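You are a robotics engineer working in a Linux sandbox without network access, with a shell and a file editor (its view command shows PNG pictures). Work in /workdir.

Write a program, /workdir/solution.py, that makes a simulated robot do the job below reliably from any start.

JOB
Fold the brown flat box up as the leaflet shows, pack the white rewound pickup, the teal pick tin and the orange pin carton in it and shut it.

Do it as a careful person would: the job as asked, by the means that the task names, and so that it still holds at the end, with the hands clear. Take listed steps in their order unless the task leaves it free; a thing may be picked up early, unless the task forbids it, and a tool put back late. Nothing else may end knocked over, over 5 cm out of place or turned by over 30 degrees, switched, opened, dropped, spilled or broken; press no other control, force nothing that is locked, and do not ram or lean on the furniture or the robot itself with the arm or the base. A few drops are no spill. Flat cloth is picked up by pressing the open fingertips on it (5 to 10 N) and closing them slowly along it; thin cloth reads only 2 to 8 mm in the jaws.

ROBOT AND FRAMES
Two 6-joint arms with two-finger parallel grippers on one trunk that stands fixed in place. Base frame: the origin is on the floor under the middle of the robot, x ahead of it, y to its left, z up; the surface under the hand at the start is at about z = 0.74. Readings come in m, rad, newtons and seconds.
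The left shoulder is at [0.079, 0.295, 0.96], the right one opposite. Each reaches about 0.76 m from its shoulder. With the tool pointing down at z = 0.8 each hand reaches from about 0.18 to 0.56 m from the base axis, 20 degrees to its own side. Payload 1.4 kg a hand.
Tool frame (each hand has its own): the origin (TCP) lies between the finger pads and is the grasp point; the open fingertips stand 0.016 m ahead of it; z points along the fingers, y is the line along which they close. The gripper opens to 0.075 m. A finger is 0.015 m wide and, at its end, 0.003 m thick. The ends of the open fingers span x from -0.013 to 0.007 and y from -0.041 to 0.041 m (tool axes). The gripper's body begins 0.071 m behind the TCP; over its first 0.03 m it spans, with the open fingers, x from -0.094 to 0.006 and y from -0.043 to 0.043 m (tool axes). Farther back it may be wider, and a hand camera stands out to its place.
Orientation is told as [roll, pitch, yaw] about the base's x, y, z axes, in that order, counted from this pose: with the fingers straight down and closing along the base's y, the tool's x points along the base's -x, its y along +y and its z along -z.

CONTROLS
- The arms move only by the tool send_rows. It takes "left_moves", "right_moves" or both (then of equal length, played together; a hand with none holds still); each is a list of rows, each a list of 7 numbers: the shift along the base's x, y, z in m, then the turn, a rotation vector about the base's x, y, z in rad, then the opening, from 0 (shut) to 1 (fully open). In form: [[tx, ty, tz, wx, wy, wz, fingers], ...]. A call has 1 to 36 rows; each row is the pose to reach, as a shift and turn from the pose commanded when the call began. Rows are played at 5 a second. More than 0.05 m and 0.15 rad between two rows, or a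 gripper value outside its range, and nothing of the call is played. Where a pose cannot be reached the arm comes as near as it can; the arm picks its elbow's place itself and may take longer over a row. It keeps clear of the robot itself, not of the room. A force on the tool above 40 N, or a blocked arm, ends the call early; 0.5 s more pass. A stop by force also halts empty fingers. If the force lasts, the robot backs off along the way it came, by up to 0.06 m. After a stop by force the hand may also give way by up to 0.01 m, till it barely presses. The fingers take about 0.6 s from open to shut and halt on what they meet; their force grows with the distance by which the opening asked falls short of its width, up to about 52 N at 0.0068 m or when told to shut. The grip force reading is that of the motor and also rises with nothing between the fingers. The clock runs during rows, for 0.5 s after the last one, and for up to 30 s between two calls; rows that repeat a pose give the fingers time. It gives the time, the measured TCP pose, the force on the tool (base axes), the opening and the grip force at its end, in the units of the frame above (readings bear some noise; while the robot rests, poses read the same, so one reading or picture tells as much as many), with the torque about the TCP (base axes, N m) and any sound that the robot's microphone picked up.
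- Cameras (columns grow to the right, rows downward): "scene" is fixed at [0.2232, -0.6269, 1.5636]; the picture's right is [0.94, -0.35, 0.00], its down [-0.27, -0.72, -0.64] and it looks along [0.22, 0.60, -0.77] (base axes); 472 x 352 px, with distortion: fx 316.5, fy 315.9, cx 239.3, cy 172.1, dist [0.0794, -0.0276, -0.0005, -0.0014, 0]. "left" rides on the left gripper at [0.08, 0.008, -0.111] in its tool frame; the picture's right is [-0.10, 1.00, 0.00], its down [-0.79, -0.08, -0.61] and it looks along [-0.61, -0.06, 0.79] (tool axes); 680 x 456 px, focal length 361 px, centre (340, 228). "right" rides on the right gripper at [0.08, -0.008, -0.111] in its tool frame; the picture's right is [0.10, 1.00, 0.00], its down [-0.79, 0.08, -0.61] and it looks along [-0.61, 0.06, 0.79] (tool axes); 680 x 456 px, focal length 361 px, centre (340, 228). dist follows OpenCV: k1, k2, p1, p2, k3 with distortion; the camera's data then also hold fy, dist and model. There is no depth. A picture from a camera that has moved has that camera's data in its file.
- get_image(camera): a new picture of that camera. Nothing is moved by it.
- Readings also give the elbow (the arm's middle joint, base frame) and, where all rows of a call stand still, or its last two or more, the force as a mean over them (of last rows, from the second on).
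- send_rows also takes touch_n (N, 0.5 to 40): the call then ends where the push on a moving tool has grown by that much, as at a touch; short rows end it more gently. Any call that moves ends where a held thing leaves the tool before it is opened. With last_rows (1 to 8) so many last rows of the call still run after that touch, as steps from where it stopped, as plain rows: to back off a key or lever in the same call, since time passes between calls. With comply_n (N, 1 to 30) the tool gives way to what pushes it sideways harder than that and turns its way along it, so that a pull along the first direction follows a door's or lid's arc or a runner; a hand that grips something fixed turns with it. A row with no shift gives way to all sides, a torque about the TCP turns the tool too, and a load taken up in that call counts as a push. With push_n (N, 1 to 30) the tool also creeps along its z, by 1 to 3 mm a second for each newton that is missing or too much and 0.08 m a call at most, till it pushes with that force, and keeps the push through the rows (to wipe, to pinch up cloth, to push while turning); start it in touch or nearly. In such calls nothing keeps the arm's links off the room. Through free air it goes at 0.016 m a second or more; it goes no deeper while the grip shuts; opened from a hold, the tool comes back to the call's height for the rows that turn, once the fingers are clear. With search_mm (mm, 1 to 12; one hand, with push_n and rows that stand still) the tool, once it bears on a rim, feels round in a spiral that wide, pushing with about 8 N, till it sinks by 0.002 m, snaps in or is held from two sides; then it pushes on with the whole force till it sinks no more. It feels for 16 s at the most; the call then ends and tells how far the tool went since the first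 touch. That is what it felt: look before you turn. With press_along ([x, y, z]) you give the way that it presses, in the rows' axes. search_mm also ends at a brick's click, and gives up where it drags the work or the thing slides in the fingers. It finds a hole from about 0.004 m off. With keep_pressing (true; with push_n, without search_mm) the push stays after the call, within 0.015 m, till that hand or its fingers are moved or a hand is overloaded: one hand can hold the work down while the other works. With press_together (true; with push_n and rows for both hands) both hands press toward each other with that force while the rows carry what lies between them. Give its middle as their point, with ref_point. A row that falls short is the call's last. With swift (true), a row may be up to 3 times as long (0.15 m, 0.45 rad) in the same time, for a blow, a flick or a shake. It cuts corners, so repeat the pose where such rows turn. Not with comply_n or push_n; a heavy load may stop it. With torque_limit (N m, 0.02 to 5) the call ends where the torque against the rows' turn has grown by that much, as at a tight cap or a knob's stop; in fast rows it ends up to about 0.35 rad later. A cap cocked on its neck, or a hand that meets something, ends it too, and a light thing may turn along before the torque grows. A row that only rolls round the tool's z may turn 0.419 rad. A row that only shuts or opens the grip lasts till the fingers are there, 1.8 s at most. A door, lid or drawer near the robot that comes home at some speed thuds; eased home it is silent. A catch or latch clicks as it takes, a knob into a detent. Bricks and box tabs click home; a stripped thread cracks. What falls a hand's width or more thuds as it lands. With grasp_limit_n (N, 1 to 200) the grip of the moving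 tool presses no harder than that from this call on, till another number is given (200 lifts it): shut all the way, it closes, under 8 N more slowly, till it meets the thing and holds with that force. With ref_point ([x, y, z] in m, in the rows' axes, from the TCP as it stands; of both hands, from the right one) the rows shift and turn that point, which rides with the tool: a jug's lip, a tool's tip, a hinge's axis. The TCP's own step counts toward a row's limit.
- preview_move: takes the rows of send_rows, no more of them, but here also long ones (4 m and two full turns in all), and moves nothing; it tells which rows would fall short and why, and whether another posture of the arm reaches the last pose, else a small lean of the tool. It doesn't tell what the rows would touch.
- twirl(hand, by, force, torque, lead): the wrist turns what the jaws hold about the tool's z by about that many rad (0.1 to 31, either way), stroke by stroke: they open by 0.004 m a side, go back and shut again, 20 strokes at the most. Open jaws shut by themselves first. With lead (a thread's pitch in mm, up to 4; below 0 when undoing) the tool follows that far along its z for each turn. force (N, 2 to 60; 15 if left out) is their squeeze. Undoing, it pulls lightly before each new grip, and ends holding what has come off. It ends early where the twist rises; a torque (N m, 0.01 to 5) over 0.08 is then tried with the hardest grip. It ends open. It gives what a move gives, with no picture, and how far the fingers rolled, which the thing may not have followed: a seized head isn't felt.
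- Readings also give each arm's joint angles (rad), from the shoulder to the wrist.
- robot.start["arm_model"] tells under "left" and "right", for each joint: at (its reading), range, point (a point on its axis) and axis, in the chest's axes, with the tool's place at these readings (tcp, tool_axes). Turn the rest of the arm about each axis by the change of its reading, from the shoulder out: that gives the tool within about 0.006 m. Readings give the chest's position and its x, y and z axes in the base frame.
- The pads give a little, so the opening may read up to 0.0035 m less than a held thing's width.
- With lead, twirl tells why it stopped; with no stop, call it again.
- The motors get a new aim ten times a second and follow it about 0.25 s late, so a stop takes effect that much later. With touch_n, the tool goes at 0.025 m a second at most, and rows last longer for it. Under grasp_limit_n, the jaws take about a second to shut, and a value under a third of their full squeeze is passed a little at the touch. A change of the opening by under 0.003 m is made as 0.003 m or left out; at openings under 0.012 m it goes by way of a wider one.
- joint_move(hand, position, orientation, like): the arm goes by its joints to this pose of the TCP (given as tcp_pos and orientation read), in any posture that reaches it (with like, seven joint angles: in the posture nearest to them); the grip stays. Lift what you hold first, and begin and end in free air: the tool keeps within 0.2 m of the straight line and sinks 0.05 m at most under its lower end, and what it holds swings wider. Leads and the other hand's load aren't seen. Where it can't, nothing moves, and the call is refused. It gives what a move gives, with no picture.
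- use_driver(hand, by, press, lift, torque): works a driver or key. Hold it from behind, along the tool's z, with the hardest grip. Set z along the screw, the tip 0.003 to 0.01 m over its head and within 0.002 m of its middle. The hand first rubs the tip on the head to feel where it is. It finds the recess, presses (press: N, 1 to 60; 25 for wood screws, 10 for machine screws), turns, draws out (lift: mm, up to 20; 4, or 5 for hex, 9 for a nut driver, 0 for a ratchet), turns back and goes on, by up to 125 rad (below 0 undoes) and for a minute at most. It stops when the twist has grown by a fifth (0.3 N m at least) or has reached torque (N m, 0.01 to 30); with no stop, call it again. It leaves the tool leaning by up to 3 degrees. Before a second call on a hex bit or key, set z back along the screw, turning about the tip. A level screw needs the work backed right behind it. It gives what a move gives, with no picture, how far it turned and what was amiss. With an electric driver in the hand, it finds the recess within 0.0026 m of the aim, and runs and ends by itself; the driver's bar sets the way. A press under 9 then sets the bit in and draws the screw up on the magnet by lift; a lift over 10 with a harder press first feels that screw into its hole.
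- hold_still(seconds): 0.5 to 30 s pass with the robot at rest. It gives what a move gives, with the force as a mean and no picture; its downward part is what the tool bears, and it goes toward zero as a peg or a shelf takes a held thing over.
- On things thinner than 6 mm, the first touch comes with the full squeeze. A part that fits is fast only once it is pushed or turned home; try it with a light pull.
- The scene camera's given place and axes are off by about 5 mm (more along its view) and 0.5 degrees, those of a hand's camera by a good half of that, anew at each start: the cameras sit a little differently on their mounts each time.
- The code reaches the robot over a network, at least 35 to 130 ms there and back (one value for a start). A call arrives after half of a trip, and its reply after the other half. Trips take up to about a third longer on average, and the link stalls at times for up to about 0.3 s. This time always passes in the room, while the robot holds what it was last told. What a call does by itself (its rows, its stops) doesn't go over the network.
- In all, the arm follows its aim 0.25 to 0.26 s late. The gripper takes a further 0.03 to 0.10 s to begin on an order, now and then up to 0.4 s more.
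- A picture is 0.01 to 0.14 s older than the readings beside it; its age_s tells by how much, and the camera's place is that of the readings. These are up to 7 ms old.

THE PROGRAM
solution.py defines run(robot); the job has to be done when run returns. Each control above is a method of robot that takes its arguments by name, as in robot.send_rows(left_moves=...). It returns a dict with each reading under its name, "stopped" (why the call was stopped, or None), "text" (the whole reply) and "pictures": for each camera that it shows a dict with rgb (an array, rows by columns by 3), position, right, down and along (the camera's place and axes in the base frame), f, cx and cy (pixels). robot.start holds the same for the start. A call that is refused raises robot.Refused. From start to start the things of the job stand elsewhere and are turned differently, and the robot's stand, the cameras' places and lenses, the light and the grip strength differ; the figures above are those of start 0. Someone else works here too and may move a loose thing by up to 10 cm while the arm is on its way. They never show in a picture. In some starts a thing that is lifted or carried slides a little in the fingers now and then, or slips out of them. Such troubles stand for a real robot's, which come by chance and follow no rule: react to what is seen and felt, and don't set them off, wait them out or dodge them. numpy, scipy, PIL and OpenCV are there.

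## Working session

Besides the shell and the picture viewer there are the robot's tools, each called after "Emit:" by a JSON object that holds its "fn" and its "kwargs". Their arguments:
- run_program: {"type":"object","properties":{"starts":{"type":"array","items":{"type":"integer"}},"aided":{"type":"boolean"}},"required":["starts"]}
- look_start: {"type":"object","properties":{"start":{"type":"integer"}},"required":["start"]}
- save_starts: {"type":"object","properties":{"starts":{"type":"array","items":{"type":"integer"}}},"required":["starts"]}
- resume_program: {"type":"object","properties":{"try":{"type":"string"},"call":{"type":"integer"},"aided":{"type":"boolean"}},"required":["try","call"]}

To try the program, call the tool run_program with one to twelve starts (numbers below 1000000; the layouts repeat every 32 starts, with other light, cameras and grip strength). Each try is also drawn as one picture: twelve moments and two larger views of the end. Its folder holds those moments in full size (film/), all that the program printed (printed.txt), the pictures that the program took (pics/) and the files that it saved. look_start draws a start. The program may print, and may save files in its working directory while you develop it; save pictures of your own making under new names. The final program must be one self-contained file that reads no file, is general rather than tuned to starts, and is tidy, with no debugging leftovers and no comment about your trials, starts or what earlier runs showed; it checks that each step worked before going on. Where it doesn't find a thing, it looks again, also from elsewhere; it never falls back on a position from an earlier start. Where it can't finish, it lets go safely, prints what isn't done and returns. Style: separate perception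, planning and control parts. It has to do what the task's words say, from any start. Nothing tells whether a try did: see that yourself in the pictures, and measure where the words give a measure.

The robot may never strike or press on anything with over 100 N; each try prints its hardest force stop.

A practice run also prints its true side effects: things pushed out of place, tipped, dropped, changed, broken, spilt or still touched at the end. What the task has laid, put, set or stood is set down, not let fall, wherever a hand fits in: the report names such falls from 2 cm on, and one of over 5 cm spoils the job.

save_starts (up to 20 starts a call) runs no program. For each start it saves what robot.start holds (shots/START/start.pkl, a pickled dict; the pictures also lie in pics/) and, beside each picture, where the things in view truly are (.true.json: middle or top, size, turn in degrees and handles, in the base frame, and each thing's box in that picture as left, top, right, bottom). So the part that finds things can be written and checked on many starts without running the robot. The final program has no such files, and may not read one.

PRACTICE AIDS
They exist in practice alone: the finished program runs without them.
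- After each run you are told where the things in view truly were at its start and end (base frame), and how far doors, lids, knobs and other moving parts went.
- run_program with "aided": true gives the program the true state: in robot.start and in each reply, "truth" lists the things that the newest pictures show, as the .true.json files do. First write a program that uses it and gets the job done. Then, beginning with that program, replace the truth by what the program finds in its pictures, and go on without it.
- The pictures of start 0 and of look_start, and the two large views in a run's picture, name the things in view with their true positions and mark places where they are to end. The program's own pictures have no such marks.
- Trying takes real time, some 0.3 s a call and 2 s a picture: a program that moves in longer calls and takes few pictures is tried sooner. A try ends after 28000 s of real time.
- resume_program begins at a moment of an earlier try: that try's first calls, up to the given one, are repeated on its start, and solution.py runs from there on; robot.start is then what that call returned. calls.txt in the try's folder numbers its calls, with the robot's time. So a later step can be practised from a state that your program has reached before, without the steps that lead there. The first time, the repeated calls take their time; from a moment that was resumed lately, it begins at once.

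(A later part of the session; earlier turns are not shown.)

```bash
cd /workdir/dev; (timeout 560 python3 quick.py 0 8 6 7 9 10 11 12 13 14 > ../tmp/q_a.txt 2>&1 &) ; (timeout 560 python3 quick.py 15 22 23 24 25 26 27 28 29 30 31 > ../tmp/q_b.txt 2>&1 &); cat p4_run.py | sed -n 1,430p
```

```text
from p3_job import *  # DEV
# ============================================================================
# The job, step by step
# ============================================================================

ATTEMPTS = 7
SET_TIME = 4.5
FULL_GRIP = 200
ALL_ROUND = np.arange(0, 360, 5)
LATCHED = {"left side": 90, "right side": 90, "left front ear": 90, "right front ear": 90,
           "front": 89.5, "top": 81, "inner": 98}
SPRUNG_OPEN = {"back": 48, "lid": 48, "flap": 66}
VIEWS = {"side": (70, 0, 150), "ears": (70, 0, 150), "catch": (70, -60, 165), "roll": (70, -60, 165),
         "lip": (70, 120, 150), "back": (110, 100, 185), "wing": (80, 110, 200), "flap": (110, 100, 185),
         "shut": (120, 0, 170)}
FOLDS = {  # step: for each of its folds, the angles that it may have and those at which it is done
    "side": {"{} side": ((0, 120), (78, 112)), "{} front ear": ((-60, 10), (-60, 10)), "{} back ear": ((-60, 10), (-60, 10))},
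    "ears": {"{} side": ((60, 112), (82, 112)), "{} front ear": ((-60, 110), (76, 104)), "{} back ear": ((-60, 110), (79, 104))},
    "catch": {"front": ((0, 80), (36, 95))},
    "roll": {"front": ((0, 100), (82, 100)), "top": ((0, 100), (65, 100)), "inner": ((0, 110), (60, 110))},
    "lip": {"{} wing": ((0, 100), (28, 124))},
    "back": {"back": ((0, 70), (30, 70)), "lid": ((-12, 20), (-20, 32))},
    "wing": {"back": ((0, 70), (0, 90)), "lid": ((-12, 20), (-20, 32)), "{} wing": ((0, 124), (86, 124))},
    "flap": {"back": ((0, 70), (26, 70)), "lid": ((-12, 20), (-20, 32)), "flap": ((-20, 100), (52, 100))},
    "shut": {"back": ((20, 92), (80, 100)), "lid": ((-10, 96), (82, 110))},
}


def apart(first, second):
    """How far two poses of the box differ at its ends."""
    return np.linalg.norm(first[:2, 3] - second[:2, 3]) + 0.12 * abs(wrap(yaw_of(first) - yaw_of(second)))


class Job:
    def __init__(self, robot):
        self.rig = Rig(robot)
        self.chains = {hand: arm.chain for hand, arm in self.rig.arms.items()}
        self.box, self.table = None, None
        self.angles, self.last_seen, self.items, self.packed = {}, {}, {}, {}
        self.stages, self.tried, self.suspects = [], defaultdict(list), set()
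        self.latched = self.lid_creased = False

    def note(self, *args):  # DEV
        pass  # DEV

    def ck(self, *args):  # DEV
        pass  # DEV

    def record(self, *args):  # DEV
        pass  # DEV

    @property
    def layout(self):
        return Layout(self.chains, self.table, self.items)

    def own(self, hand):
        """The box's end that lies at a hand's side; and the other way round."""
        return hand if self.box[0, 1] > 0 else OTHER[hand]

    # ---- Looking

    def survey(self):
        """Finds the blank, and from close views of it how each arm's true pose differs from its readings."""
        rig = self.rig
        shots = [rig.shot_of(camera, picture) for camera, picture in rig.robot.start["pictures"].items()]
        rig.move(**{hand: [parked(hand)] for hand in HANDS}, step=0.045)
        for _ in range(ATTEMPTS):
            fits = self.view_blank(search_box(shots, on_table(0.4, 0.03, 0.0), {}, 0.26, ALL_ROUND, 0.006))
            self.box = calibrate(rig, [fit for fit in fits if fit.share > 0.6 and fit.count > 50])
            print("fits", [(fit.count, round(fit.share, 2)) for fit in fits])  # DEV
            if self.box is not None:
                break
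            shots = [rig.look("scene")] + [fit.shot for fit in fits[-6:]]
        else:
            raise GiveUp("the flat box isn't to be found")
        print("box", self.box[:2, 3] / MM, yaw_of(self.box) / DEG)  # DEV
        shots = [fit.shot for fit in fits]
        for shot in shots:
            shot.camera = rig.arms[shot.hand].true_camera(shot)
        for name in ITEMS:
            if not self.spot(name, shots):
                self.find(name)
        self.table = Table(shots, self.box, self.items)
        print("items", {name: (place[:2, 3] / MM).round() for name, place in self.items.items()}, self.table.edge)  # DEV

    def view_blank(self, guess):
        """Fits the flat blank to pictures from several postures of each arm."""
        fits = []
        for hand in HANDS:
            for view in survey_views(self.chains[hand], hand, guess[:2, 3]):
                self.rig.move(**{hand: [view]}, step=0.04, rest=1)
                shot = self.rig.look(hand)
                fit = fit_blank(shot, search_box([shot], guess, {}, 0.05, np.arange(-12, 13, 2)))
                if fit.share < 0.6:
                    fit = max(fit, fit_blank(shot, search_box([shot], guess, {}, 0.14, ALL_ROUND, 0.006)), key=BoxFit.merit)
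                if fit.share > 0.8:
                    guess = on_table(*fit.box[:2, 3], yaw_of(fit.box))
                fits.append(fit)
            self.rig.move(**{hand: [parked(hand)]}, step=0.04)
        return fits

    def spot(self, name, shots):
        """Notes where an item lies, if the pictures show it within the arms' reach."""
        sightings = [sighting for shot in shots for sighting in sight(shot, name, self.box)
                     if sighting.pose[0, 3] < 0.78 and abs(sighting.pose[1, 3]) < 0.44]
        if sightings:
            self.items[name] = min(sightings, key=lambda sighting: sighting.doubt).pose
        return bool(sightings)

    def find(self, name):
        """Looks over the table for an item."""
        for point in search_points(self.items.get(name, self.box)[:3, 3]) + [self.box[:3, 3]]:
            hand = min(HANDS, key=lambda hand: np.linalg.norm((point - self.chains[hand].points[0])[:2]))
            self.park(OTHER[hand])
            self.rig.fly({hand: table_view(self.chains[hand], hand, point)}, rest=1)
            if self.spot(name, [self.rig.look(hand)]):
                return
        raise Blocked(f"the {name} isn't to be found")

    def inspect(self, hand, step, doubts=None):
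        """Looks across the box and reads its pose and its folds anew, from another view if the first is poor."""
        doubts = {name: span for name, span in (doubts or {}).items() if not (self.latched and name in LATCHED)}
        loose = [name for name in self.angles if not (self.latched and name in LATCHED)]
        spot, guesses = np.array(VIEWS[step]), [self.last_seen] + [{**self.angles, **SPRUNG_OPEN}] * ("lid" in doubts)
        for looker, shift in ((hand, (0, 0, 0)), (hand, (40, 0, 60)), (OTHER[hand], (20, 0, 40))):
            if looker != hand:
                self.stand_by(hand)
            view = box_view(self.chains[looker], looker, self.box, spot + shift, OPENING * (step == "shut"))
            self.rig.fly({looker: view}, rest=1, grip=FULL_GRIP)
            shot = self.rig.look(looker)
            fit = read_box(shot, self.box, self.angles, loose, doubts)
            for angles in guesses:
                if (fit.share < 0.9 or "lid" in doubts) and angles != self.angles:
                    fit = max(fit, read_box(shot, self.box, angles, loose, doubts), key=BoxFit.merit)
            self.record(step, loose, doubts, fit)  # DEV
            if looker != hand:
                self.stand_by(looker)
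            if fit.count >= 40 and fit.share >= 0.55:
                break
        else:
            raise GiveUp("the box isn't to be seen")
        self.box = on_table(*fit.box[:2, 3], yaw_of(fit.box))
        self.angles.update({name: fit.angles[name] / DEG for name in doubts})
        self.last_seen = dict(self.angles)
        for name in list(self.items):
            self.spot(name, [shot])
        return shot

    def doubts(self, hand, step):
        """The folds that a step works on, with the angles that they may have."""
        spans = {name.format(self.own(hand)): span for name, (span, _) in FOLDS[step].items()}
        return {**spans, "lid": (-10, 70)} if step in ("back", "wing", "flap") and self.lid_creased else spans

    def lacking(self, hand, step):
        """The folds of a step that aren't as they should be."""
        wanted = {name.format(self.own(hand)): span for name, (_, span) in FOLDS[step].items()}
        return [name for name, (low, high) in wanted.items()
                if not low <= self.angles.get(name, 0) <= high or step == "wing" and name in self.suspects]

    # ---- Getting ready for a step

    def stand_by(self, *hands, strict=True):
        self.rig.fly({hand: Way(within_reach(self.chains[hand], ready_way(self.box, hand).pose, parked(hand).pose))
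                      for hand in hands}, strict=strict)

    def park(self, *hands):
        self.rig.fly({hand: parked(hand) for hand in hands})

    def withdraw(self):
        """Lets go of whatever the hands hold or press, and takes them clear of the box."""
        rig = self.rig
        widths = {hand: min(arm.width + 14 * MM, OPENING) if arm.width > 1.5 * MM else 0.0 for hand, arm in rig.arms.items()}
        rig.move(**{hand: [Way(arm.tool, arm.grip * OPENING)] for hand, arm in rig.arms.items()}, strict=False)
        rig.move(**{hand: [Way(None, widths[hand])] for hand in HANDS}, rest=2, grip=FULL_GRIP, strict=False)
        for hand, arm in rig.arms.items():
            below = TABLE_Z + 0.13 - apply(arm.tool, TIP)[2]
            if below > 0:
                back = backed_off(Way(arm.tool), 25)
                rig.move(**{hand: [back, raised(back, max(below / MM - 20, 0))]}, step=0.015, strict=False)
        self.stand_by(*HANDS, strict=False)

    def sites(self, step, hand):
        print("  eases", step, [(role.site(self.chains, facing(self.box)).ease.tolist(), round(role.costs(self.chains, facing(self.box)[None]).min(), 1)) for role in roles_of(step, hand)])  # DEV
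        return [role.site(self.chains, facing(self.box)) for role in roles_of(step, hand)]

    def arrange(self, stages, berth=0.0):
        """Takes the box to where some stages are within reach, with a berth round the items, unless it lies well enough."""
        carriers = [hand for hand in HANDS if 70 < self.angles.get(hand + " side", 0) < 115]
        if len(carriers) == 1 and self.box[0, 1] < 0.45 and "front" not in self.angles:
            self.turn_round(OTHER[carriers[0]])
        layout = Layout(self.chains, self.table, self.items, berth)
        move = layout.best_place(self.box, self.angles, stages, carriers) if carriers else None
        if move:
            self.stand_by(*HANDS)
            self.carry(*move)

    def carry(self, goal, hand):
        """Draws the box over the mat by a standing side."""
        rig, grip = self.rig, roles_of("carry", hand)[0]
        print("carry", hand, goal[:2, 3] / MM, yaw_of(goal) / DEG)  # DEV
        self.inspect(hand, "side")
        site = grip.site(self.chains, self.box, goal)
        if self.angles.get(hand + " wing", 0) > 20:
            site.ease[2] = -18  # Out of the wing's way.
        rig.move(**{hand: [carrying_way(site, hand, height, 40) for height in (110, 70, 22)]})
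        rig.move(**{hand: [carrying_way(site, hand, 22, 0)]}, rest=3, grip=25)
        self.note("gripped", hand)  # DEV
        sites = [Site(blend(self.box, goal, share), site.ease) for share in np.linspace(0, 1, 7)]
        rig.move(**{hand: [carrying_way(site, hand, 27, 0) for site in sites] + [carrying_way(sites[-1], hand, 22, 0)]},
                 step=0.012, swing=0.06, rest=1)
        self.note("drawn", hand)  # DEV
        rig.move(**{hand: [carrying_way(sites[-1], hand, height, 36) for height in (22, 22, 110)]}, grip=FULL_GRIP)
        self.box = goal
        self.stand_by(hand)

    def turn_round(self, hand):
        """Lifts a blank that lies the wrong way round by its standing side, and sets it down with the lid away."""
        rig, side = self.rig, SIDE_OF[hand]
        self.park(OTHER[hand])
        self.inspect(hand, "side")
        self.ck("turn")  # DEV
        first, *sites = self.layout.best_turn(self.box, hand)[1]
        rig.move(**{hand: [lifting_way(first, hand, height, 40) for height in (110, 70, 22)]})
        rig.move(**{hand: [lifting_way(first, hand, 22)]}, rest=3, grip=40)
        self.note("gripped", hand)  # DEV
        held = inverse(lifting_way(first, hand, 22).pose) @ self.box
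        try:
            rig.move(**{hand: [lifting_way(site, hand, 27) for site in (first, sites[0])]}, step=0.012, retries=0)
            rig.move(**{hand: [lifting_way(sites[0], hand, 22 + Layout.LIFT, 0, Layout.CANT)]}, step=0.012, swing=0.06, retries=0, rest=2)  # DEV
            self.note("lifted", hand)  # DEV
            rig.move(**{hand: [lifting_way(site, hand, 22 + Layout.LIFT, 0, Layout.CANT) for site in sites]},
                     step=0.012, swing=0.06, retries=0)
            self.note("turned", hand)  # DEV
            rig.move(**{hand: [lifting_way(sites[-1], hand, 22)]}, step=0.008, retries=0, rest=1)
        finally:
            place = rig.arms[hand].tool @ held
            self.box = on_table(*place[:2, 3], yaw_of(place))
        self.note("down", hand)  # DEV
        rig.move(**{hand: [lifting_way(sites[-1], hand, height, 36) for height in (22, 22, 110)]}, grip=FULL_GRIP)
        self.stand_by(hand)

    def approach(self, step, ends, in_doubt):
        """Sees to it that the box lies where a step can be done, and gives the hand for it, which has had a look."""
        steps = self.stages[0][0]
        for _ in range(ATTEMPTS):
            self.arrange([(steps, ends), *self.stages[1:]])
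            layout, before = self.layout, self.box
            hand = min(map(self.own, ends), key=lambda hand: layout.step_costs(facing(before)[None], steps, hand)[0])
            self.stand_by(OTHER[hand])
            self.inspect(hand, step, self.doubts(hand, step) if in_doubt else {})
            if apart(before, self.box) < 15 * MM:
                break
        return hand

    # ---- Folding

    def pin(self, hold, **others):
        """Presses the box on the mat with the holding fingers, while the other hand may go through waypoints."""
        self.rig.move(**{hold.hand: hold.touch()}, **others)
        hold.feel(self.rig.arms[hold.hand])
        self.note(f"felt {hold.level:.1f}", hold.hand)  # DEV
        self.rig.move(**{hold.hand: [hold.down()]})

    def touch_mat(self, hand, panel, hold):
        """Sets the fingertips down beside a panel. Its site takes on the height at which this hand finds the mat.

        Gives the height that they have in it, which is below zero where the panel overhangs the table.
        """
        rig, arm = self.rig, self.rig.arms[hand]
        touch = [panel.sliding(panel.BESIDE, -2, 0, down) for down in (0, 9, 9, 3)]
        self.pin(hold, **{hand: [panel.sliding(panel.BESIDE, height) for height in (100, 12)]})
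        rig.move(**{hand: touch}, step=0.008)
        self.note("touch", hand)  # DEV
        height = panel.tip(arm)[2]
        if height > 7:
            raise Setback("the fingertips came down on something")
        if apply(panel.site.box, panel.tip(arm) * MM)[0] < self.table.edge + 4 * MM:
            return height
        if height < -3:
            rig.move(**{hand: [raised(way, height) for way in touch[1:]]})
            self.note("touch2", hand)  # DEV
        panel.site = panel.site.lifted(panel.tip(arm)[2])
        return 0.0

    def meet_edge(self, hand, panel, hold):
        """Slides the fingertips over the mat against a flat panel's edge.

        Friction may leave them high on the edge, so they ease off and press down once more before they bite.
        """
        rig, arm = self.rig, self.rig.arms[hand]
        height, press = self.touch_mat(hand, panel, hold), panel.press
        counter = hold.down(-0.5 * press * panel.inward[:2])
        rig.move(**{hand: [panel.sliding(panel.BESIDE, height, 0, 0.15 * press), panel.sliding(6, height, 3, 0.2 * press),
                           panel.sliding(0, height, press, 0.35 * press)], hold.hand: [hold.down()] * 2 + [counter]}, step=0.005)
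        self.note("push", hand)  # DEV
        for down in (0.15 * press, -1, -4):
            if panel.gap(arm) > 3:
                rig.move(**{hand: [panel.sliding(0, height, press, down)]})
                self.note("eased", hand)  # DEV
        if abs(panel.gap(arm)) > 7:
            raise Setback("the fingertips didn't meet the edge")
        rig.move(**{hand: [panel.sliding(0, height, *effort) for effort in ((2, 1), (2, 9), (press, 9), (press, 3))]})
        self.note("bite", hand)  # DEV
        if abs(panel.gap(arm)) > 7:
            raise Setback("the fingertips rode over the edge")

    def catch_flap(self, hand, flap):
        """Lifts a flat panel by the friction on its edge. Gives the angle at which it will rest."""
        rig, arm = self.rig, self.rig.arms[hand]
        start, aim = flap.place_of(arm), 0.0
        for _ in range(7):
            short = flap.CATCH - flap.turned(start, arm)
            if short > 3:
                stride = max(short / 2, 5)
                rig.move(**{hand: [flap.caught(start, angle) for angle in steps(aim, aim + stride, 4)[1:]]}, rest=1)
                aim += stride
                self.note(f"caught {aim:.0f} {flap.turned(start, arm):.0f}", hand)  # DEV
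        if not 30 < flap.turned(start, arm) < 80:
            raise Setback("the fingertips lost the edge")
        return 0.47 * flap.turned(start, arm)

    def raise_flap(self, hand, flap, rest):
        """Takes a hooked panel nearly upright, with the aim never far ahead of it on its arc."""
        for _ in range(8):
            angle = flap.hooked_at(self.rig.arms[hand])
            self.note(f"hooked {angle:.0f}", hand)  # DEV
            if angle > flap.HOOKED - 11:
                return
            aim = min(angle + 20, flap.HOOKED)
            self.rig.move(**{hand: [flap.on_edge(aim, flap.strain(aim, rest))]}, step=0.005)
        raise Setback("the panel doesn't come up")

    def fold_flap(self, hand, kind):
        """Creases a flat side or wing far past the angle at which it is to stay, since it springs back."""
        site, held, at_edge = self.sites(kind, hand)
        rig, flat, hold, end = self.rig, Flap(at_edge, hand, kind), Hold(held, OTHER[hand], kind), self.own(hand)
        rest = self.angles.get(f"{end} {flat.name}", 0)
        if rest < 12:
            self.meet_edge(hand, flat, hold)
            rest = self.catch_flap(hand, flat)
        else:
            self.touch_mat(hand, flat, hold)
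        flap = Flap(Site(flat.site.box, site.ease), hand, kind)
        rig.move(**{hand: [flat.sliding(flat.BESIDE, 0.6 * flat.depth), *flap.hook(rest)], hold.hand: [hold.down()]}, step=0.012)
        self.raise_flap(hand, flap, rest)
        if kind == "side":
            rig.move(**{hand: flap.over(rest)}, step=0.012)
        self.note("peak", hand)  # DEV
        rig.wait(SET_TIME)
        rig.move(**{hand: flap.back_over() if kind == "side" else flap.unhook()})
        rig.move(**{hold.hand: [hold.over(2), hold.over(85)]})
        self.stand_by(hold.hand)
        self.angles.update({end + " side": 92, end + " front ear": -42, end + " back ear": -42} if kind == "side"
                           else {end + " wing": 42})

    def turn_ears(self, hand):
        rig, side, lacking = self.rig, SIDE_OF[hand], self.lacking(hand, "ears")
        if hand + " front ear" in lacking:
            site, held = self.sites("front ear", hand)
            hold, angle = Hold(held, OTHER[hand], "front ear"), self.angles[hand + " front ear"]
            self.pin(hold, **{hand: [site.way((side * 125, -70, 100))]})
            if angle < 12:
                self.push_ear(site, hand, "front", angle - 12, 72, 10)
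            self.twist_ear(site, hand, np.clip(angle, 50, 70))
            rig.move(**{hand: [site.way((side * 125, 0, 85))], hold.hand: [hold.over(2), hold.over(70)]})
        site, held = self.sites("back ear", hand)
        hold = Hold(held, OTHER[hand], "back ear")
        self.pin(hold, **{hand: [site.way((side * 125, 0, 85))]})
        if hand + " back ear" in lacking:
            self.push_ear(site, hand, "back", self.angles[hand + " back ear"] - 12, 145, 86)
        nudge = [site.against(hand + " side", {hand + " side": angle}, (side * 128, 0), 0, (side * 20, 0), push)
                 for angle, push in ((70, 0), (94, 1.5))]
        rig.move(**{hand: [raised(nudge[0], 45), *nudge, nudge[1], nudge[0], raised(nudge[0], 50)]}, step=0.02)
        rig.move(**{hold.hand: [hold.over(2), hold.over(85)]})
        self.stand_by(hold.hand)
        self.angles.update({hand + " side": 90, hand + " front ear": 86, hand + " back ear": 84})

    def push_ear(self, site, hand, end, first, peak, last):
        start = ear_way(site, hand, end, first)
        self.rig.move(**{hand: [raised(start, 50), start] + [ear_way(site, hand, end, angle, 1.4)
                                                              for angle in steps(first + 10, peak, 14)]})
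        self.note(end, hand)  # DEV
        self.rig.wait(SET_TIME - 1)
        back = [ear_way(site, hand, end, angle) for angle in steps(peak - 15, last, 20)]
        self.rig.move(**{hand: back + [raised(back[-1], 50)]})

    def twist_ear(self, site, hand, first):
        """Takes a front ear that is part way in between the jaws, and creases it far past square.

        A hand that has to lean at first takes a new, upright grip on the way.
        """
        rig, start, upright = self.rig, ear_grip(site, hand, first, 68), Site(site.box)
        rig.move(**{hand: [raised(start, 55), start]})
        self.note("astride", hand)  # DEV
        rig.move(**{hand: [ear_grip(site, hand, first)]}, rest=3, grip=14)
        self.note("ear held", hand)  # DEV
        if site.ease[1] > 0:
            rig.move(**{hand: [ear_grip(site, hand, angle) for angle in steps(first, 78, 8)]
                        + [ear_grip(site, hand, 78, 14)] * 2 + [ear_grip(upright, hand, 78, 14)]})
            rig.move(**{hand: [ear_grip(upright, hand, 78)]}, rest=3)
            self.note("held anew", hand)  # DEV
            first = 78
        rig.move(**{hand: [ear_grip(upright, hand, angle) for angle in steps(first + 7, 152, 9)]})
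        self.note("twisted", hand)  # DEV
        rig.wait(SET_TIME - 1)
        rig.move(**{hand: [ear_grip(upright, hand, angle) for angle in steps(140, 87, 12)]})
        self.note("back", hand)  # DEV
        loose = ear_grip(upright, hand, 87, 24)
        rig.move(**{hand: [loose, loose, raised(loose, 55)]}, grip=FULL_GRIP)
        self.note("let go", hand)  # DEV

    def lift_front(self, hand):
        """Raises the front wall, its top and the inner wall as one, so that they stay about half way up."""
        site, held = self.sites("catch", hand)
        rig, arm, front, hold = self.rig, self.rig.arms[hand], Front(site, hand), Hold(held, OTHER[hand], "catch")
        first = self.angles.get("front", 0)
        if first < 7:
            self.meet_edge(hand, front, hold)
            first, up = 0, front.tip(arm)[2]
        else:
            up = -5
            start = front.caught(first, up, 0, 12)
            self.pin(hold, **{hand: [raised(start, 80), start]})
            rig.move(**{hand: [front.caught(first, up, 0, 2), front.caught(first, up)],
                        hold.hand: [hold.down(-0.5 * front.press * front.inward[:2])]}, step=0.008)
        self.note("hooked", hand)  # DEV
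        rig.move(**{hand: [front.caught(angle, up) for angle in (*steps(first, first + 15, 3), *steps(first + 21, 86, 6))]})
        self.note("up", hand)  # DEV
        if abs(front.gap(arm)) > 12:
            raise Setback("the finger lost the inner wall's edge")
```

```bash
cd /workdir/dev; cat p4_run.py | sed -n 430,862p
```

```text
            raise Setback("the finger lost the inner wall's edge")
        rig.wait(SET_TIME - 1)
        away = front.caught(48, up, 0, 14)
        rig.move(**{hand: [front.caught(angle, up, 5) for angle in (74, 62, 48)] + [front.caught(48, up, 0), away, raised(away, 70)],
                    hold.hand: [hold.down()]})
        rig.move(**{hold.hand: [hold.over(2), hold.over(90)]})
        self.stand_by(hold.hand)
        self.angles["front"] = 46

    def roll_front(self, hand):
        site, held = self.sites("roll", hand)
        rig, side, front, hold = self.rig, SIDE_OF[hand], Front(site, hand), Hold(held, OTHER[hand], "roll")
        first = min(self.angles["front"] - 6, 40)
        start = front.pushed_up(first)
        self.pin(hold, **{hand: [raised(start, 85), start]})
        rig.move(**{hand: [front.pushed_up(angle, np.interp(angle, [40, 75], [0, 2.5])) for angle in steps(first + 7, 88, 8)]
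                    + [front.rolled(roll, 5) for roll in steps(10, 50, 10)]
                    + [front.rolled(roll, 6, 6) for roll in steps(60, 100, 10)]})
        self.note("rolled", hand)  # DEV
        rig.move(**{hold.hand: [hold.over(2), hold.over(15), hold.over(55, (-side * 20, 14)), hold.over(80, (-side * 90, 24))]})
        rig.move(**{hand: [front.rolled(roll, 7, 2) for roll in steps(110, 130, 10)]})
        self.note("r130", hand)  # DEV
        self.ck("r130")  # DEV
        self.latch_front(hand, front)
        self.stand_by(hold.hand)
        self.angles.update(LATCHED)

    def latch_front(self, hand, front):
        """The jaws squeeze the tabs over their slots, then ease off while pressing down so that the tabs drop in."""
        rig, arm = self.rig, self.rig.arms[hand]
        rig.move(**{hand: [front.rolled(roll, 2, -2) for roll in steps(140, 160, 10)]})
        height, rig.heard = front.site.tip_of(arm)[2], []
        for _ in range(6):
            rig.move(**{hand: [front.astride(height + 2, 14), front.astride(height + 6, 0)]}, rest=4, grip=FULL_GRIP)
            heard = list(rig.heard); self.note("squeeze", hand); rig.heard = heard  # DEV
            for grip in (22, 15, 10) if arm.width < 10 * MM else ():
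                if rig.clicks < 2:
                    rig.move(**{hand: [front.astride(height, 0, 20)]}, rest=3, grip=grip)
                    heard = list(rig.heard); self.note(f"latch {grip}", hand); rig.heard = heard  # DEV
            if rig.clicks >= 2:
                break
        self.latched = rig.clicks >= 2
        rig.move(**{hand: [front.astride(height, 0), front.astride(height, 34), front.astride(height, 34), front.astride(70, 34)]},
                 grip=FULL_GRIP)
        self.note("front", hand)  # DEV
        if self.latched:
            rig.move(**{hand: [front.on_top(z) for z in (70, 70, 55, 45)] + [front.on_top(46, 22)]}, rest=2)
            self.note("seating", hand)  # DEV
            rig.move(**{hand: [front.on_top(46)]})
        rig.move(**{hand: [front.on_top(100)]})
        self.note("seated", hand)  # DEV

    def clamp_front(self, hand):
        """The other hand takes hold of the front wall. Gives its way out again."""
        rig, holder, site = self.rig, OTHER[hand], Site(self.box)
        rig.move(**{holder: [clamp_way(site, holder, 100, 30), clamp_way(site, holder, 16, 30)]})
        rig.move(**{holder: [clamp_way(site, holder, 16, 0)]}, rest=2)
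        rig.move(**{holder: [clamp_way(site, holder, 16, 0, 8)]})
        return {holder: [clamp_way(site, holder, 16, width) for width in (0, 30, 30)] + [clamp_way(site, holder, 100, 30)]}

    def raise_back(self, hand):
        """Creases the back wall's foot by taking the lid past upright by a wing."""
        if self.angles.get("lid", 0) > 32:
            self.flatten_lid(hand)
        rig, lid, unclamp = self.rig, Lid(Site(self.box), hand), self.clamp_front(hand)
        first, rest = self.angles.get("back", 0), self.angles[lid.wing]
        wing = max(rest, lid.LIP_HOLD)
        rig.move(**{hand: [lid.by_lip(first, rest, 32, out=80), lid.by_lip(first, rest, 32)]})
        self.note("astride", hand)  # DEV
        rig.move(**{hand: [lid.by_lip(first, wing, 0)]}, rest=6, grip=14)
        self.note("lip held", hand)  # DEV
        if rig.arms[hand].width < 0.8 * MM:
            raise Setback("the jaws missed the wing")
        rig.move(**{hand: [lid.by_lip(angle, wing, 0, 3) for angle in steps(first + 6, 102, 6)]})
        self.note("up", hand)  # DEV
        rig.wait(SET_TIME)
        rig.move(**{hand: [lid.by_lip(angle, wing, 0) for angle in steps(95, 62, 8)]})
        rig.move(**{hand: [lid.by_lip(62, wing, 30, out=out) for out in (0, 0, 60)]}, grip=FULL_GRIP)
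        self.note("let go", hand)  # DEV
        rig.move(**unclamp)
        self.stand_by(OTHER[hand])
        self.angles.update(back=46, lid=22 * self.lid_creased)

    def take_wing(self, hand, lid, corner):
        """Gets a wing between the jaws and the lid upright. Gives the angle at which the wing is held.

        A flat wing is pushed up from behind first, since the wrist can't take on its slope.
        """
        rig, back, rest = self.rig, self.angles["back"] + 0.6 * self.angles["lid"], self.angles.get(lid.wing, 0)
        bracing = {corner.hand: [corner.down(), corner.down(), corner.down((0, 2))]}
        if rest < 24:
            wing, start = 0.0, lid.behind_wing(back, 60, gap=14)
            rig.move(**{hand: [backed_off(start, 50), start]})
            self.note("behind", hand, corner.hand)  # DEV
            rig.move(**{hand: [lid.behind_wing(angle, 60, np.interp(angle, [back, 90], [0, 2.5]))
                               for angle in steps(back, 90, 7)]}, **bracing)
            self.note("upright", hand, corner.hand)  # DEV
            rig.move(**{hand: [lid.behind_wing(90, width, 2.5) for width in steps(50, 0, 10)]}, rest=4, grip=FULL_GRIP)
        else:
            wing = max(rest, 50)
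            rig.move(**{hand: [lid.twisting(back, wing, 40, out) for out in (50, 0)]})
            self.note("astride", hand, corner.hand)  # DEV
            rig.move(**{hand: [lid.twisting(back, wing)]}, rest=6, grip=14)
            self.note("pinched", hand, corner.hand)  # DEV
            rig.move(**{hand: [lid.twisting(angle, wing) for angle in steps(back, 90, 7)]}, **bracing)
            rig.move(**{hand: [lid.twisting(90, wing)]}, rest=2, grip=FULL_GRIP)
        self.note("wing held", hand, corner.hand)  # DEV
        if rig.arms[hand].width < 0.8 * MM:
            raise Setback("the jaws missed the wing")
        return wing

    def twist_wing(self, hand, peak, seconds):
        """Bends a wing of the upright lid to an angle and holds it there."""
        rig, lid, corner = self.rig, Lid(Site(self.box), hand), self.hold_corner(hand)
        first, last = self.take_wing(hand, lid, corner), 0.61 * peak
        rig.move(**{hand: [lid.twisting(90, angle) for angle in steps(first, peak, 7)]})
        self.note("twisted", hand, corner.hand)  # DEV
        rig.wait(seconds)
        rig.move(**{hand: [lid.twisting(90, angle) for angle in np.linspace(peak, last, 6)[1:]]
                    + [lid.twisting(angle, last) for angle in (80, 70, 62)],
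                    corner.hand: [corner.down((0, 2))] * 6 + [corner.down()]})
        rig.move(**{hand: [lid.twisting(62, last, 24, out) for out in (0, 0, 60)]})
        rig.move(**{corner.hand: corner.lift_off(10, 50)})
        self.note("let go", hand)  # DEV
        self.stand_by(corner.hand)
        self.angles.update({"back": 46, lid.wing: 0.57 * peak})

    def fold_wing(self, hand):
        """Creases a wing far past square. A flat one is bent up a little first, which allows a more exact grip."""
        if self.angles.get(hand + " wing", 0) < 24:
            self.twist_wing(hand, 95, 1)
            self.inspect(hand, "wing", self.doubts(hand, "wing"))
        self.twist_wing(hand, Lid.WING_PEAK, SET_TIME + 3)
        self.suspects.discard(hand + " wing")

    def crease_flap(self, hand):
        rig, lid, unclamp = self.rig, Lid(Site(self.box), hand), self.clamp_front(hand)
        back, bend, peak = self.angles["back"], self.angles["lid"], lid.FLAP_PEAK
        upright, rest = 90 - back - bend, 0.57 * peak
        rig.move(**{hand: [lid.by_flap(back, bend, upright + 20, 72, 70), lid.by_flap(back, bend, upright, 72, 45),
                           lid.by_flap(back, bend, upright, 72)]})
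        rig.move(**{hand: [lid.by_flap(back, bend, upright, 0)]}, rest=4)
        self.note("pinched", hand)  # DEV
        if rig.arms[hand].width < 0.8 * MM:
            raise Setback("the jaws missed the flap")
        rig.move(**{hand: [lid.by_flap(np.interp(angle, [upright, peak], [back, back - 10]), bend, angle, 0)
                           for angle in steps(upright + 10, peak, 10)]})
        self.note("peak", hand)  # DEV
        rig.wait(3)
        rig.move(**{hand: [lid.by_flap(back, bend, rest, width) for width in (0, 20, 20)] + [lid.by_flap(back, bend, rest, 20, 60)]})
        self.note("flap", hand)  # DEV
        rig.move(**unclamp)
        self.stand_by(OTHER[hand])
        self.angles.update(back=back - 4, flap=rest)

    # ---- Packing

    def plan_packing(self, name, hands):
        others = {other: place for other, place in self.items.items() if other != name}
        packing = Packing(Layout(self.chains, self.table, others), self.box, self.angles, name, self.items[name], self.packed)
        plan = packing.plan(hands)
        if plan is None:
            raise Blocked("no hand can take it from where it lies")
        return packing, *plan

    def pack(self, name):
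        """Sets an item down in the box. One that has fallen in is taken up again for that, if a hand fits."""
        for attempt in range(ATTEMPTS):
            try:
                if attempt:
                    self.find(name)
                self.ck(f"{name}_{attempt}")  # DEV
                self.pick_and_put(name)
            except Blocked as trouble:
                print(f"{name}: {trouble}")
                self.make_room(name, attempt)
            except Setback as trouble:
                print(f"{name}: {trouble}")
                self.note("setback", *HANDS)  # DEV
                self.withdraw()
                self.inspect("left" if self.box[1, 3] > 0 else "right", "side")
                if attempt >= 2:
                    self.make_room(name, attempt - 2)
                continue
            print("  in box", name, (inverse(self.box) @ self.items[name])[:2, 3] / MM)  # DEV
            if out_of_the_way(name, inverse(self.box) @ self.items[name]):
                self.packed[name] = inverse(self.box) @ self.items.pop(name)
                return
        raise GiveUp(f"the {name} can't be packed")

    def make_room(self, name, attempt):
        """Takes the box away from the items that are still outside, farther with each attempt."""
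        if not over_floor(self.box, self.items[name][:3, 3]):
            self.arrange(self.stages, berth=(attempt + 1) * 25 * MM)

    def pick_and_put(self, name):
        rig = self.rig
        packing, hand, width, pick, put, route = self.plan_packing(name, HANDS)
        chain = self.chains[hand]
        self.park(OTHER[hand])
        self.stand_by(hand)
        before, view = self.items[name], raised(backed_off(Way(pick), 95), 15).pose
        for way in (Way(within_reach(chain, view, parked(hand).pose), OPENING), table_view(chain, hand, before[:3, 3])):
            rig.fly({hand: way}, rest=1)
            if self.spot(name, [rig.look(hand)]):
                break
        if self.items[name] is before or np.linalg.norm((self.items[name] - before)[:2, 3]) > 25 * MM:
            raise Setback("it isn't where it was")
        print(name, hand, (self.items[name] - before)[:2, 3] / MM)  # DEV
        packing, hand, width, pick, put, route = self.plan_packing(name, [hand])
        arm, wide = rig.arms[hand], min(width + packing.pick_play, OPENING)
        rig.move(**{hand: [*unwinding(chain, arm.aim, raised(Way(pick, wide), 70)), raised(Way(pick, wide), 20)]})
        rig.move(**{hand: [Way(pick, wide)]}, step=0.008, rest=1)
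        rig.move(**{hand: [Way(pick, 0.0)]}, rest=4, grip=18)
        self.note("picked", hand)  # DEV
        if not -5 * MM < arm.width - width < 3 * MM:
            raise Setback("the jaws didn't shut on it as they should")
        try:
            rig.move(**{hand: [Way(tool, 0.0) for tool in route]}, retries=0, rest=1)
            self.note("over", hand)  # DEV
            rig.move(**{hand: [raised(Way(put, 0.0), 12)]}, step=0.015, retries=0)
        except Setback:
            self.put_back(hand, name, pick, route)
            raise
        rig.move(**{hand: [Way(put, 0.0, -2 * Z)]}, step=0.006, retries=0, rest=1)
        self.note("put", hand)  # DEV
        loose = Way(put, arm.width + packing.PUT_PLAY + 2 * MM)
        rig.move(**{hand: [loose, loose, loose, raised(loose, 25), raised(loose, 90)]}, step=0.02)
        self.items[name] = packing.slot
        if not self.spot(name, [self.inspect(hand, "side")]):
            self.find(name)
        self.note("packed", hand)  # DEV

    def put_back(self, hand, name, pick, route):
        """Sets an item that is still in the jaws down where it was. One that has slipped out is looked for below them."""
        rig, arm = self.rig, self.rig.arms[hand]
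        rig.wait(1)
        if arm.width < 10 * MM:
            self.items[name] = on_table(*apply(arm.tool, TIP)[:2], 0.0)
            return
        rig.settle(hand)
        passed = min(range(len(route)), key=lambda index: np.linalg.norm((route[index] - arm.tool)[:2, 3]))
        rig.move(**{hand: [Way(tool, 0.0) for tool in (*route[passed::-1], pick)]}, step=0.015, retries=0, strict=False)

    # ---- Shutting

    def hold_corner(self, hand):
        """The other hand presses on the box's front corner."""
        corner = Hold(Site(self.box), OTHER[hand], "corner")
        self.pin(corner)
        self.note("held", corner.hand)  # DEV
        if not corner.bears(self.rig.arms[corner.hand]):
            raise Setback("the holding fingers missed the box's corner")
        return corner

    def shut(self, hand):
        rig, lid, corner = self.rig, Lid(Site(self.box), hand), self.hold_corner(hand)
        back, bend, flap = self.angles["back"], self.angles["lid"], min(self.angles["flap"], 70)
        start = lid.pushed_over(back, bend, flap, gap=14)
        upright = min(bend + (90 - back) * (0.25 if bend < 10 else 0.55), 56)
        self.lid_creased = True
        rig.move(**{hand: [backed_off(start, 70), start]})
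        rig.move(**{hand: [lid.pushed_over(angle, np.interp(angle, [back, 90], [bend, upright]), flap,
                                           np.interp(angle, [back, 90], [0, 2.3])) for angle in steps(back, 90, 7)],
                    corner.hand: [corner.down(), corner.down(), corner.down((0, 2))]})
        self.note("upright", hand, corner.hand)  # DEV
        rig.move(**{hand: [lid.pushed_over(90, angle, flap, 2.3) for angle in steps(upright, 56, 6)],
                    corner.hand: [corner.down((0, 2))] * 3 + [corner.down()]}, rest=1)
        self.note("over", hand, corner.hand)  # DEV
        self.ck("over")  # DEV
        if not corner.bears(rig.arms[corner.hand]):
            raise Setback("the holding fingers slid off the box's corner")
        if lid.lag(rig.arms[hand])[1] < -8:
            self.suspects = {end + " wing" for end in HANDS}
            raise Setback("a wing doesn't go into the box")
        self.tuck(hand, lid, corner)
        self.stand_by(corner.hand)
        self.angles.update(back=88, lid=94, flap=86)

    def flatten_lid(self, hand):
        """Takes the crease out of a lid that has sprung open again, since it would close before the back wall is up."""
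        rig, lid, corner = self.rig, Lid(Site(self.box), hand), self.hold_corner(hand)
        back, bend, flap = self.angles["back"], self.angles["lid"], self.angles["flap"]
        start = lid.pushed_back(back, bend, flap, gap=14)
        rig.move(**{hand: [backed_off(start, 60), start]
                    + [lid.pushed_back(back * share, bend * share, flap, 2) for share in steps(1, 0, 0.1)]
                    + [lid.pushed_back(0, 0, flap, 6)]})
        self.note("flat", hand)  # DEV
        rig.wait(SET_TIME)
        back_up = [lid.pushed_back(angle, angle, flap, gap=angle / 2) for angle in steps(0, 18, 6)]
        rig.move(**{hand: back_up + [backed_off(back_up[-1], 70)]})
        rig.move(**{corner.hand: corner.lift_off(10, 50)})
        self.stand_by(corner.hand)
        self.note("let go", hand)  # DEV
        self.angles.update(back=8, lid=10)
        self.inspect(hand, "back")

    def dip_flap(self, hand, lid, angle, spot):
        """Bends the flap in with one fingertip till it is over the inside, and lowers it there.

        Gives the flap's angle and the push that holds it so. A flap that is bent as far as the wings lifts the lid,
        which draws the hand back. A fingertip too near the crease lets it come down on the front wall, and one past
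        its end catches it and jams.
        """
        rig, arm = self.rig, self.rig.arms[hand]
        rest, lever = min(self.angles["flap"], 70), 34.0
        for _ in range(4):
            flap, inward = 118.0, 1.5
            bending = [lid.tucking(spot, angle, bent, np.interp(bent, [rest, flap], [-1.4, inward]), lever)
                       for bent in steps(rest - 4, flap, 7)]
            rig.move(**{hand: bending}, step=0.01, grip=20)
            for lid_angle in (angle, angle, 64, 68, 72):
                self.note(f"bent {lid.lag(arm).round(1)} {inward:.1f} {flap:.0f}", hand)  # DEV
                drawn_back = -lid.lag(arm)[1]
                flap = max(flap - 1.5 * max(drawn_back - 2, 0), 109)
                inward = np.clip(inward - 0.25 * drawn_back, 0, 4)
                rig.move(**{hand: [lid.tucking(spot, lid_angle, flap, inward, np.interp(lid_angle, [60, 72], [lever, 28]))]})
                if lid.lag(arm)[2] < -6:
                    break
            else:
                return flap, min(inward, 1.5)
            self.note(f"blocked {lid.lag(arm).round(1)} {inward:.1f}", hand)  # DEV
            lever += -6 if lid_angle < 70 else 4
            jammed = lid.lag(arm)[1] < -14
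            rig.move(**{hand: bending[::-1]}, step=0.01)
            if jammed:
                break
        raise Setback("the flap doesn't go into the box")

    def tuck(self, hand, lid, corner):
        """Gets the flap into the box, draws the front finger out from behind it and presses the lid."""
        rig, arm = self.rig, self.rig.arms[hand]
        angle, spot = lid.touched(arm)
        flap, inward = self.dip_flap(hand, lid, angle, spot)
        self.note(f"dipped {lid.lag(arm).round(1)}", hand)  # DEV
        rig.move(**{hand: [lid.tucking(spot, 73, flap, inward)]})
        rig.move(**{corner.hand: corner.lift_off(10, 50)})
        rig.move(**{hand: [lid.tucking(spot, 76, flap, inward)]})
        self.note(f"low {lid.lag(arm).round(1)}", hand)  # DEV
        width = arm.grip * OPENING / MM
        rig.move(**{hand: [lid.pressed(spot, lid_angle, tilt, width + wider, (0, -4))
                           for lid_angle, tilt, wider in ((77, 18, 5), (79, 10, 11), (82, 3, 17))]}, step=0.01, swing=0.06)
        self.note("peeled", hand)  # DEV
        rig.move(**{hand: [lid.pressed(spot, 86, -3, 62, (0, -4)), lid.pressed(spot, 90, -7, 62, (0, -10))]}, step=0.01)
        self.note("pressed", hand)  # DEV
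        rig.wait(SET_TIME + 1)
        rest = lid.pressed(spot, 90, -7, 62)
        rig.move(**{hand: [rest, raised(rest, 12), raised(rest, 70)]}, step=0.01)
        self.note("shut", hand)  # DEV

    # ---- The whole job

    def begin(self):
        self.survey()
        first = self.own(self.layout.first_hand(self.box))
        self.stages = [(("side",), (first,)), (("side",), (OTHER[first],)),
                       *[(("front ear", "back ear"), (hand,)) for hand in HANDS], (("catch",), HANDS), (("roll",), HANDS),
                       (("lip",), HANDS), (("back",), HANDS), *[(("wing",), (hand,)) for hand in HANDS],
                       (("flap",), HANDS), (("shut",), HANDS)]

    def next_stage(self):
        """Does the first stage that is left and looks whether it worked; if not, it stays first.

        Where either hand may do it, the other one takes over after three tries.
        """
        stage = (first, *_), ends = self.stages[0]
        step, tried, hand = "ears" if first == "front ear" else first, self.tried[stage], None
        if len(tried) >= ATTEMPTS:
            raise GiveUp(f"the step '{step}' fails")
        if len(tried) >= 3:
            ends = (min(ends, key=tried.count),)
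        elif step == "back":
            ends = tuple(end for end in ends if not self.lacking(end, "lip")) or ends
        try:
            for name in Packing.PLACES if step == "shut" else ():
                if name not in self.packed:
                    self.pack(name)
            hand = self.approach(step, ends, in_doubt=bool(tried))
            if not tried or self.lacking(hand, step):
                earlier = self.undone_before(step, hand)
                if earlier:
                    self.stages[:0] = earlier
                    return
                print(step, hand, len(tried))  # DEV
                self.ck(f"{step}{len(self.stages)}_{len(tried)}")  # DEV
                self.ACTIONS[step](self, hand)
                self.inspect(hand, step, self.doubts(hand, step))
            if self.lacking(hand, step):
                print(f"{step}: not yet as it should be: {', '.join(self.lacking(hand, step))}")
            else:
                self.stages.pop(0)
        except Setback as trouble:
            print(f"{step}: {trouble}")
            self.note("setback", *HANDS)  # DEV
            self.withdraw()
        tried.append(hand)

    def undone_before(self, step, hand):
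        """The earlier stages that a failed try at this step has undone."""
        front, back, lid = (self.angles.get(name, 0) for name in ("front", "back", "lid"))
        if step == "roll" and front < 28:
            return [(("catch",), HANDS)]
        if step == "back" and self.lacking(hand, "lip"):
            return [(("lip",), (hand,))]
        if step in ("wing", "flap", "shut") and back < 75 and (back < 26 or lid > 32):
            return [(("back",), HANDS)] + [(("flap",), HANDS)] * (step == "shut")
        return [(("wing",), (end,)) for end in HANDS if step == "shut" and end + " wing" in self.suspects]

    ACTIONS = {"side": lambda job, hand: job.fold_flap(hand, "side"), "ears": turn_ears, "catch": lift_front,
               "roll": roll_front, "lip": lambda job, hand: job.fold_flap(hand, "lip"), "back": raise_back,
               "wing": fold_wing, "flap": crease_flap, "shut": shut}

    def left_to_do(self):
        steps = [steps[0] for steps, _ in self.stages] if self.box is not None else ["all"]
        return ", ".join(steps + [f"pack the {name}" for name in ITEMS if name not in self.packed])

    def finish(self):
        """Takes the hands clear of everything."""
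        if self.box is not None:
            self.withdraw()
        self.rig.move(**{hand: [parked(hand)] for hand in HANDS}, step=0.04, strict=False)


def run(robot):
    job = Job(robot)
    try:
        job.begin()
        while job.stages:
            job.next_stage()
        print("The box is folded, packed and shut.")
    except (GiveUp, Setback, Blocked, robot.Refused) as trouble:
        print(f"Giving up: {trouble}. Not done: {job.left_to_do()}.")
    job.finish()
```

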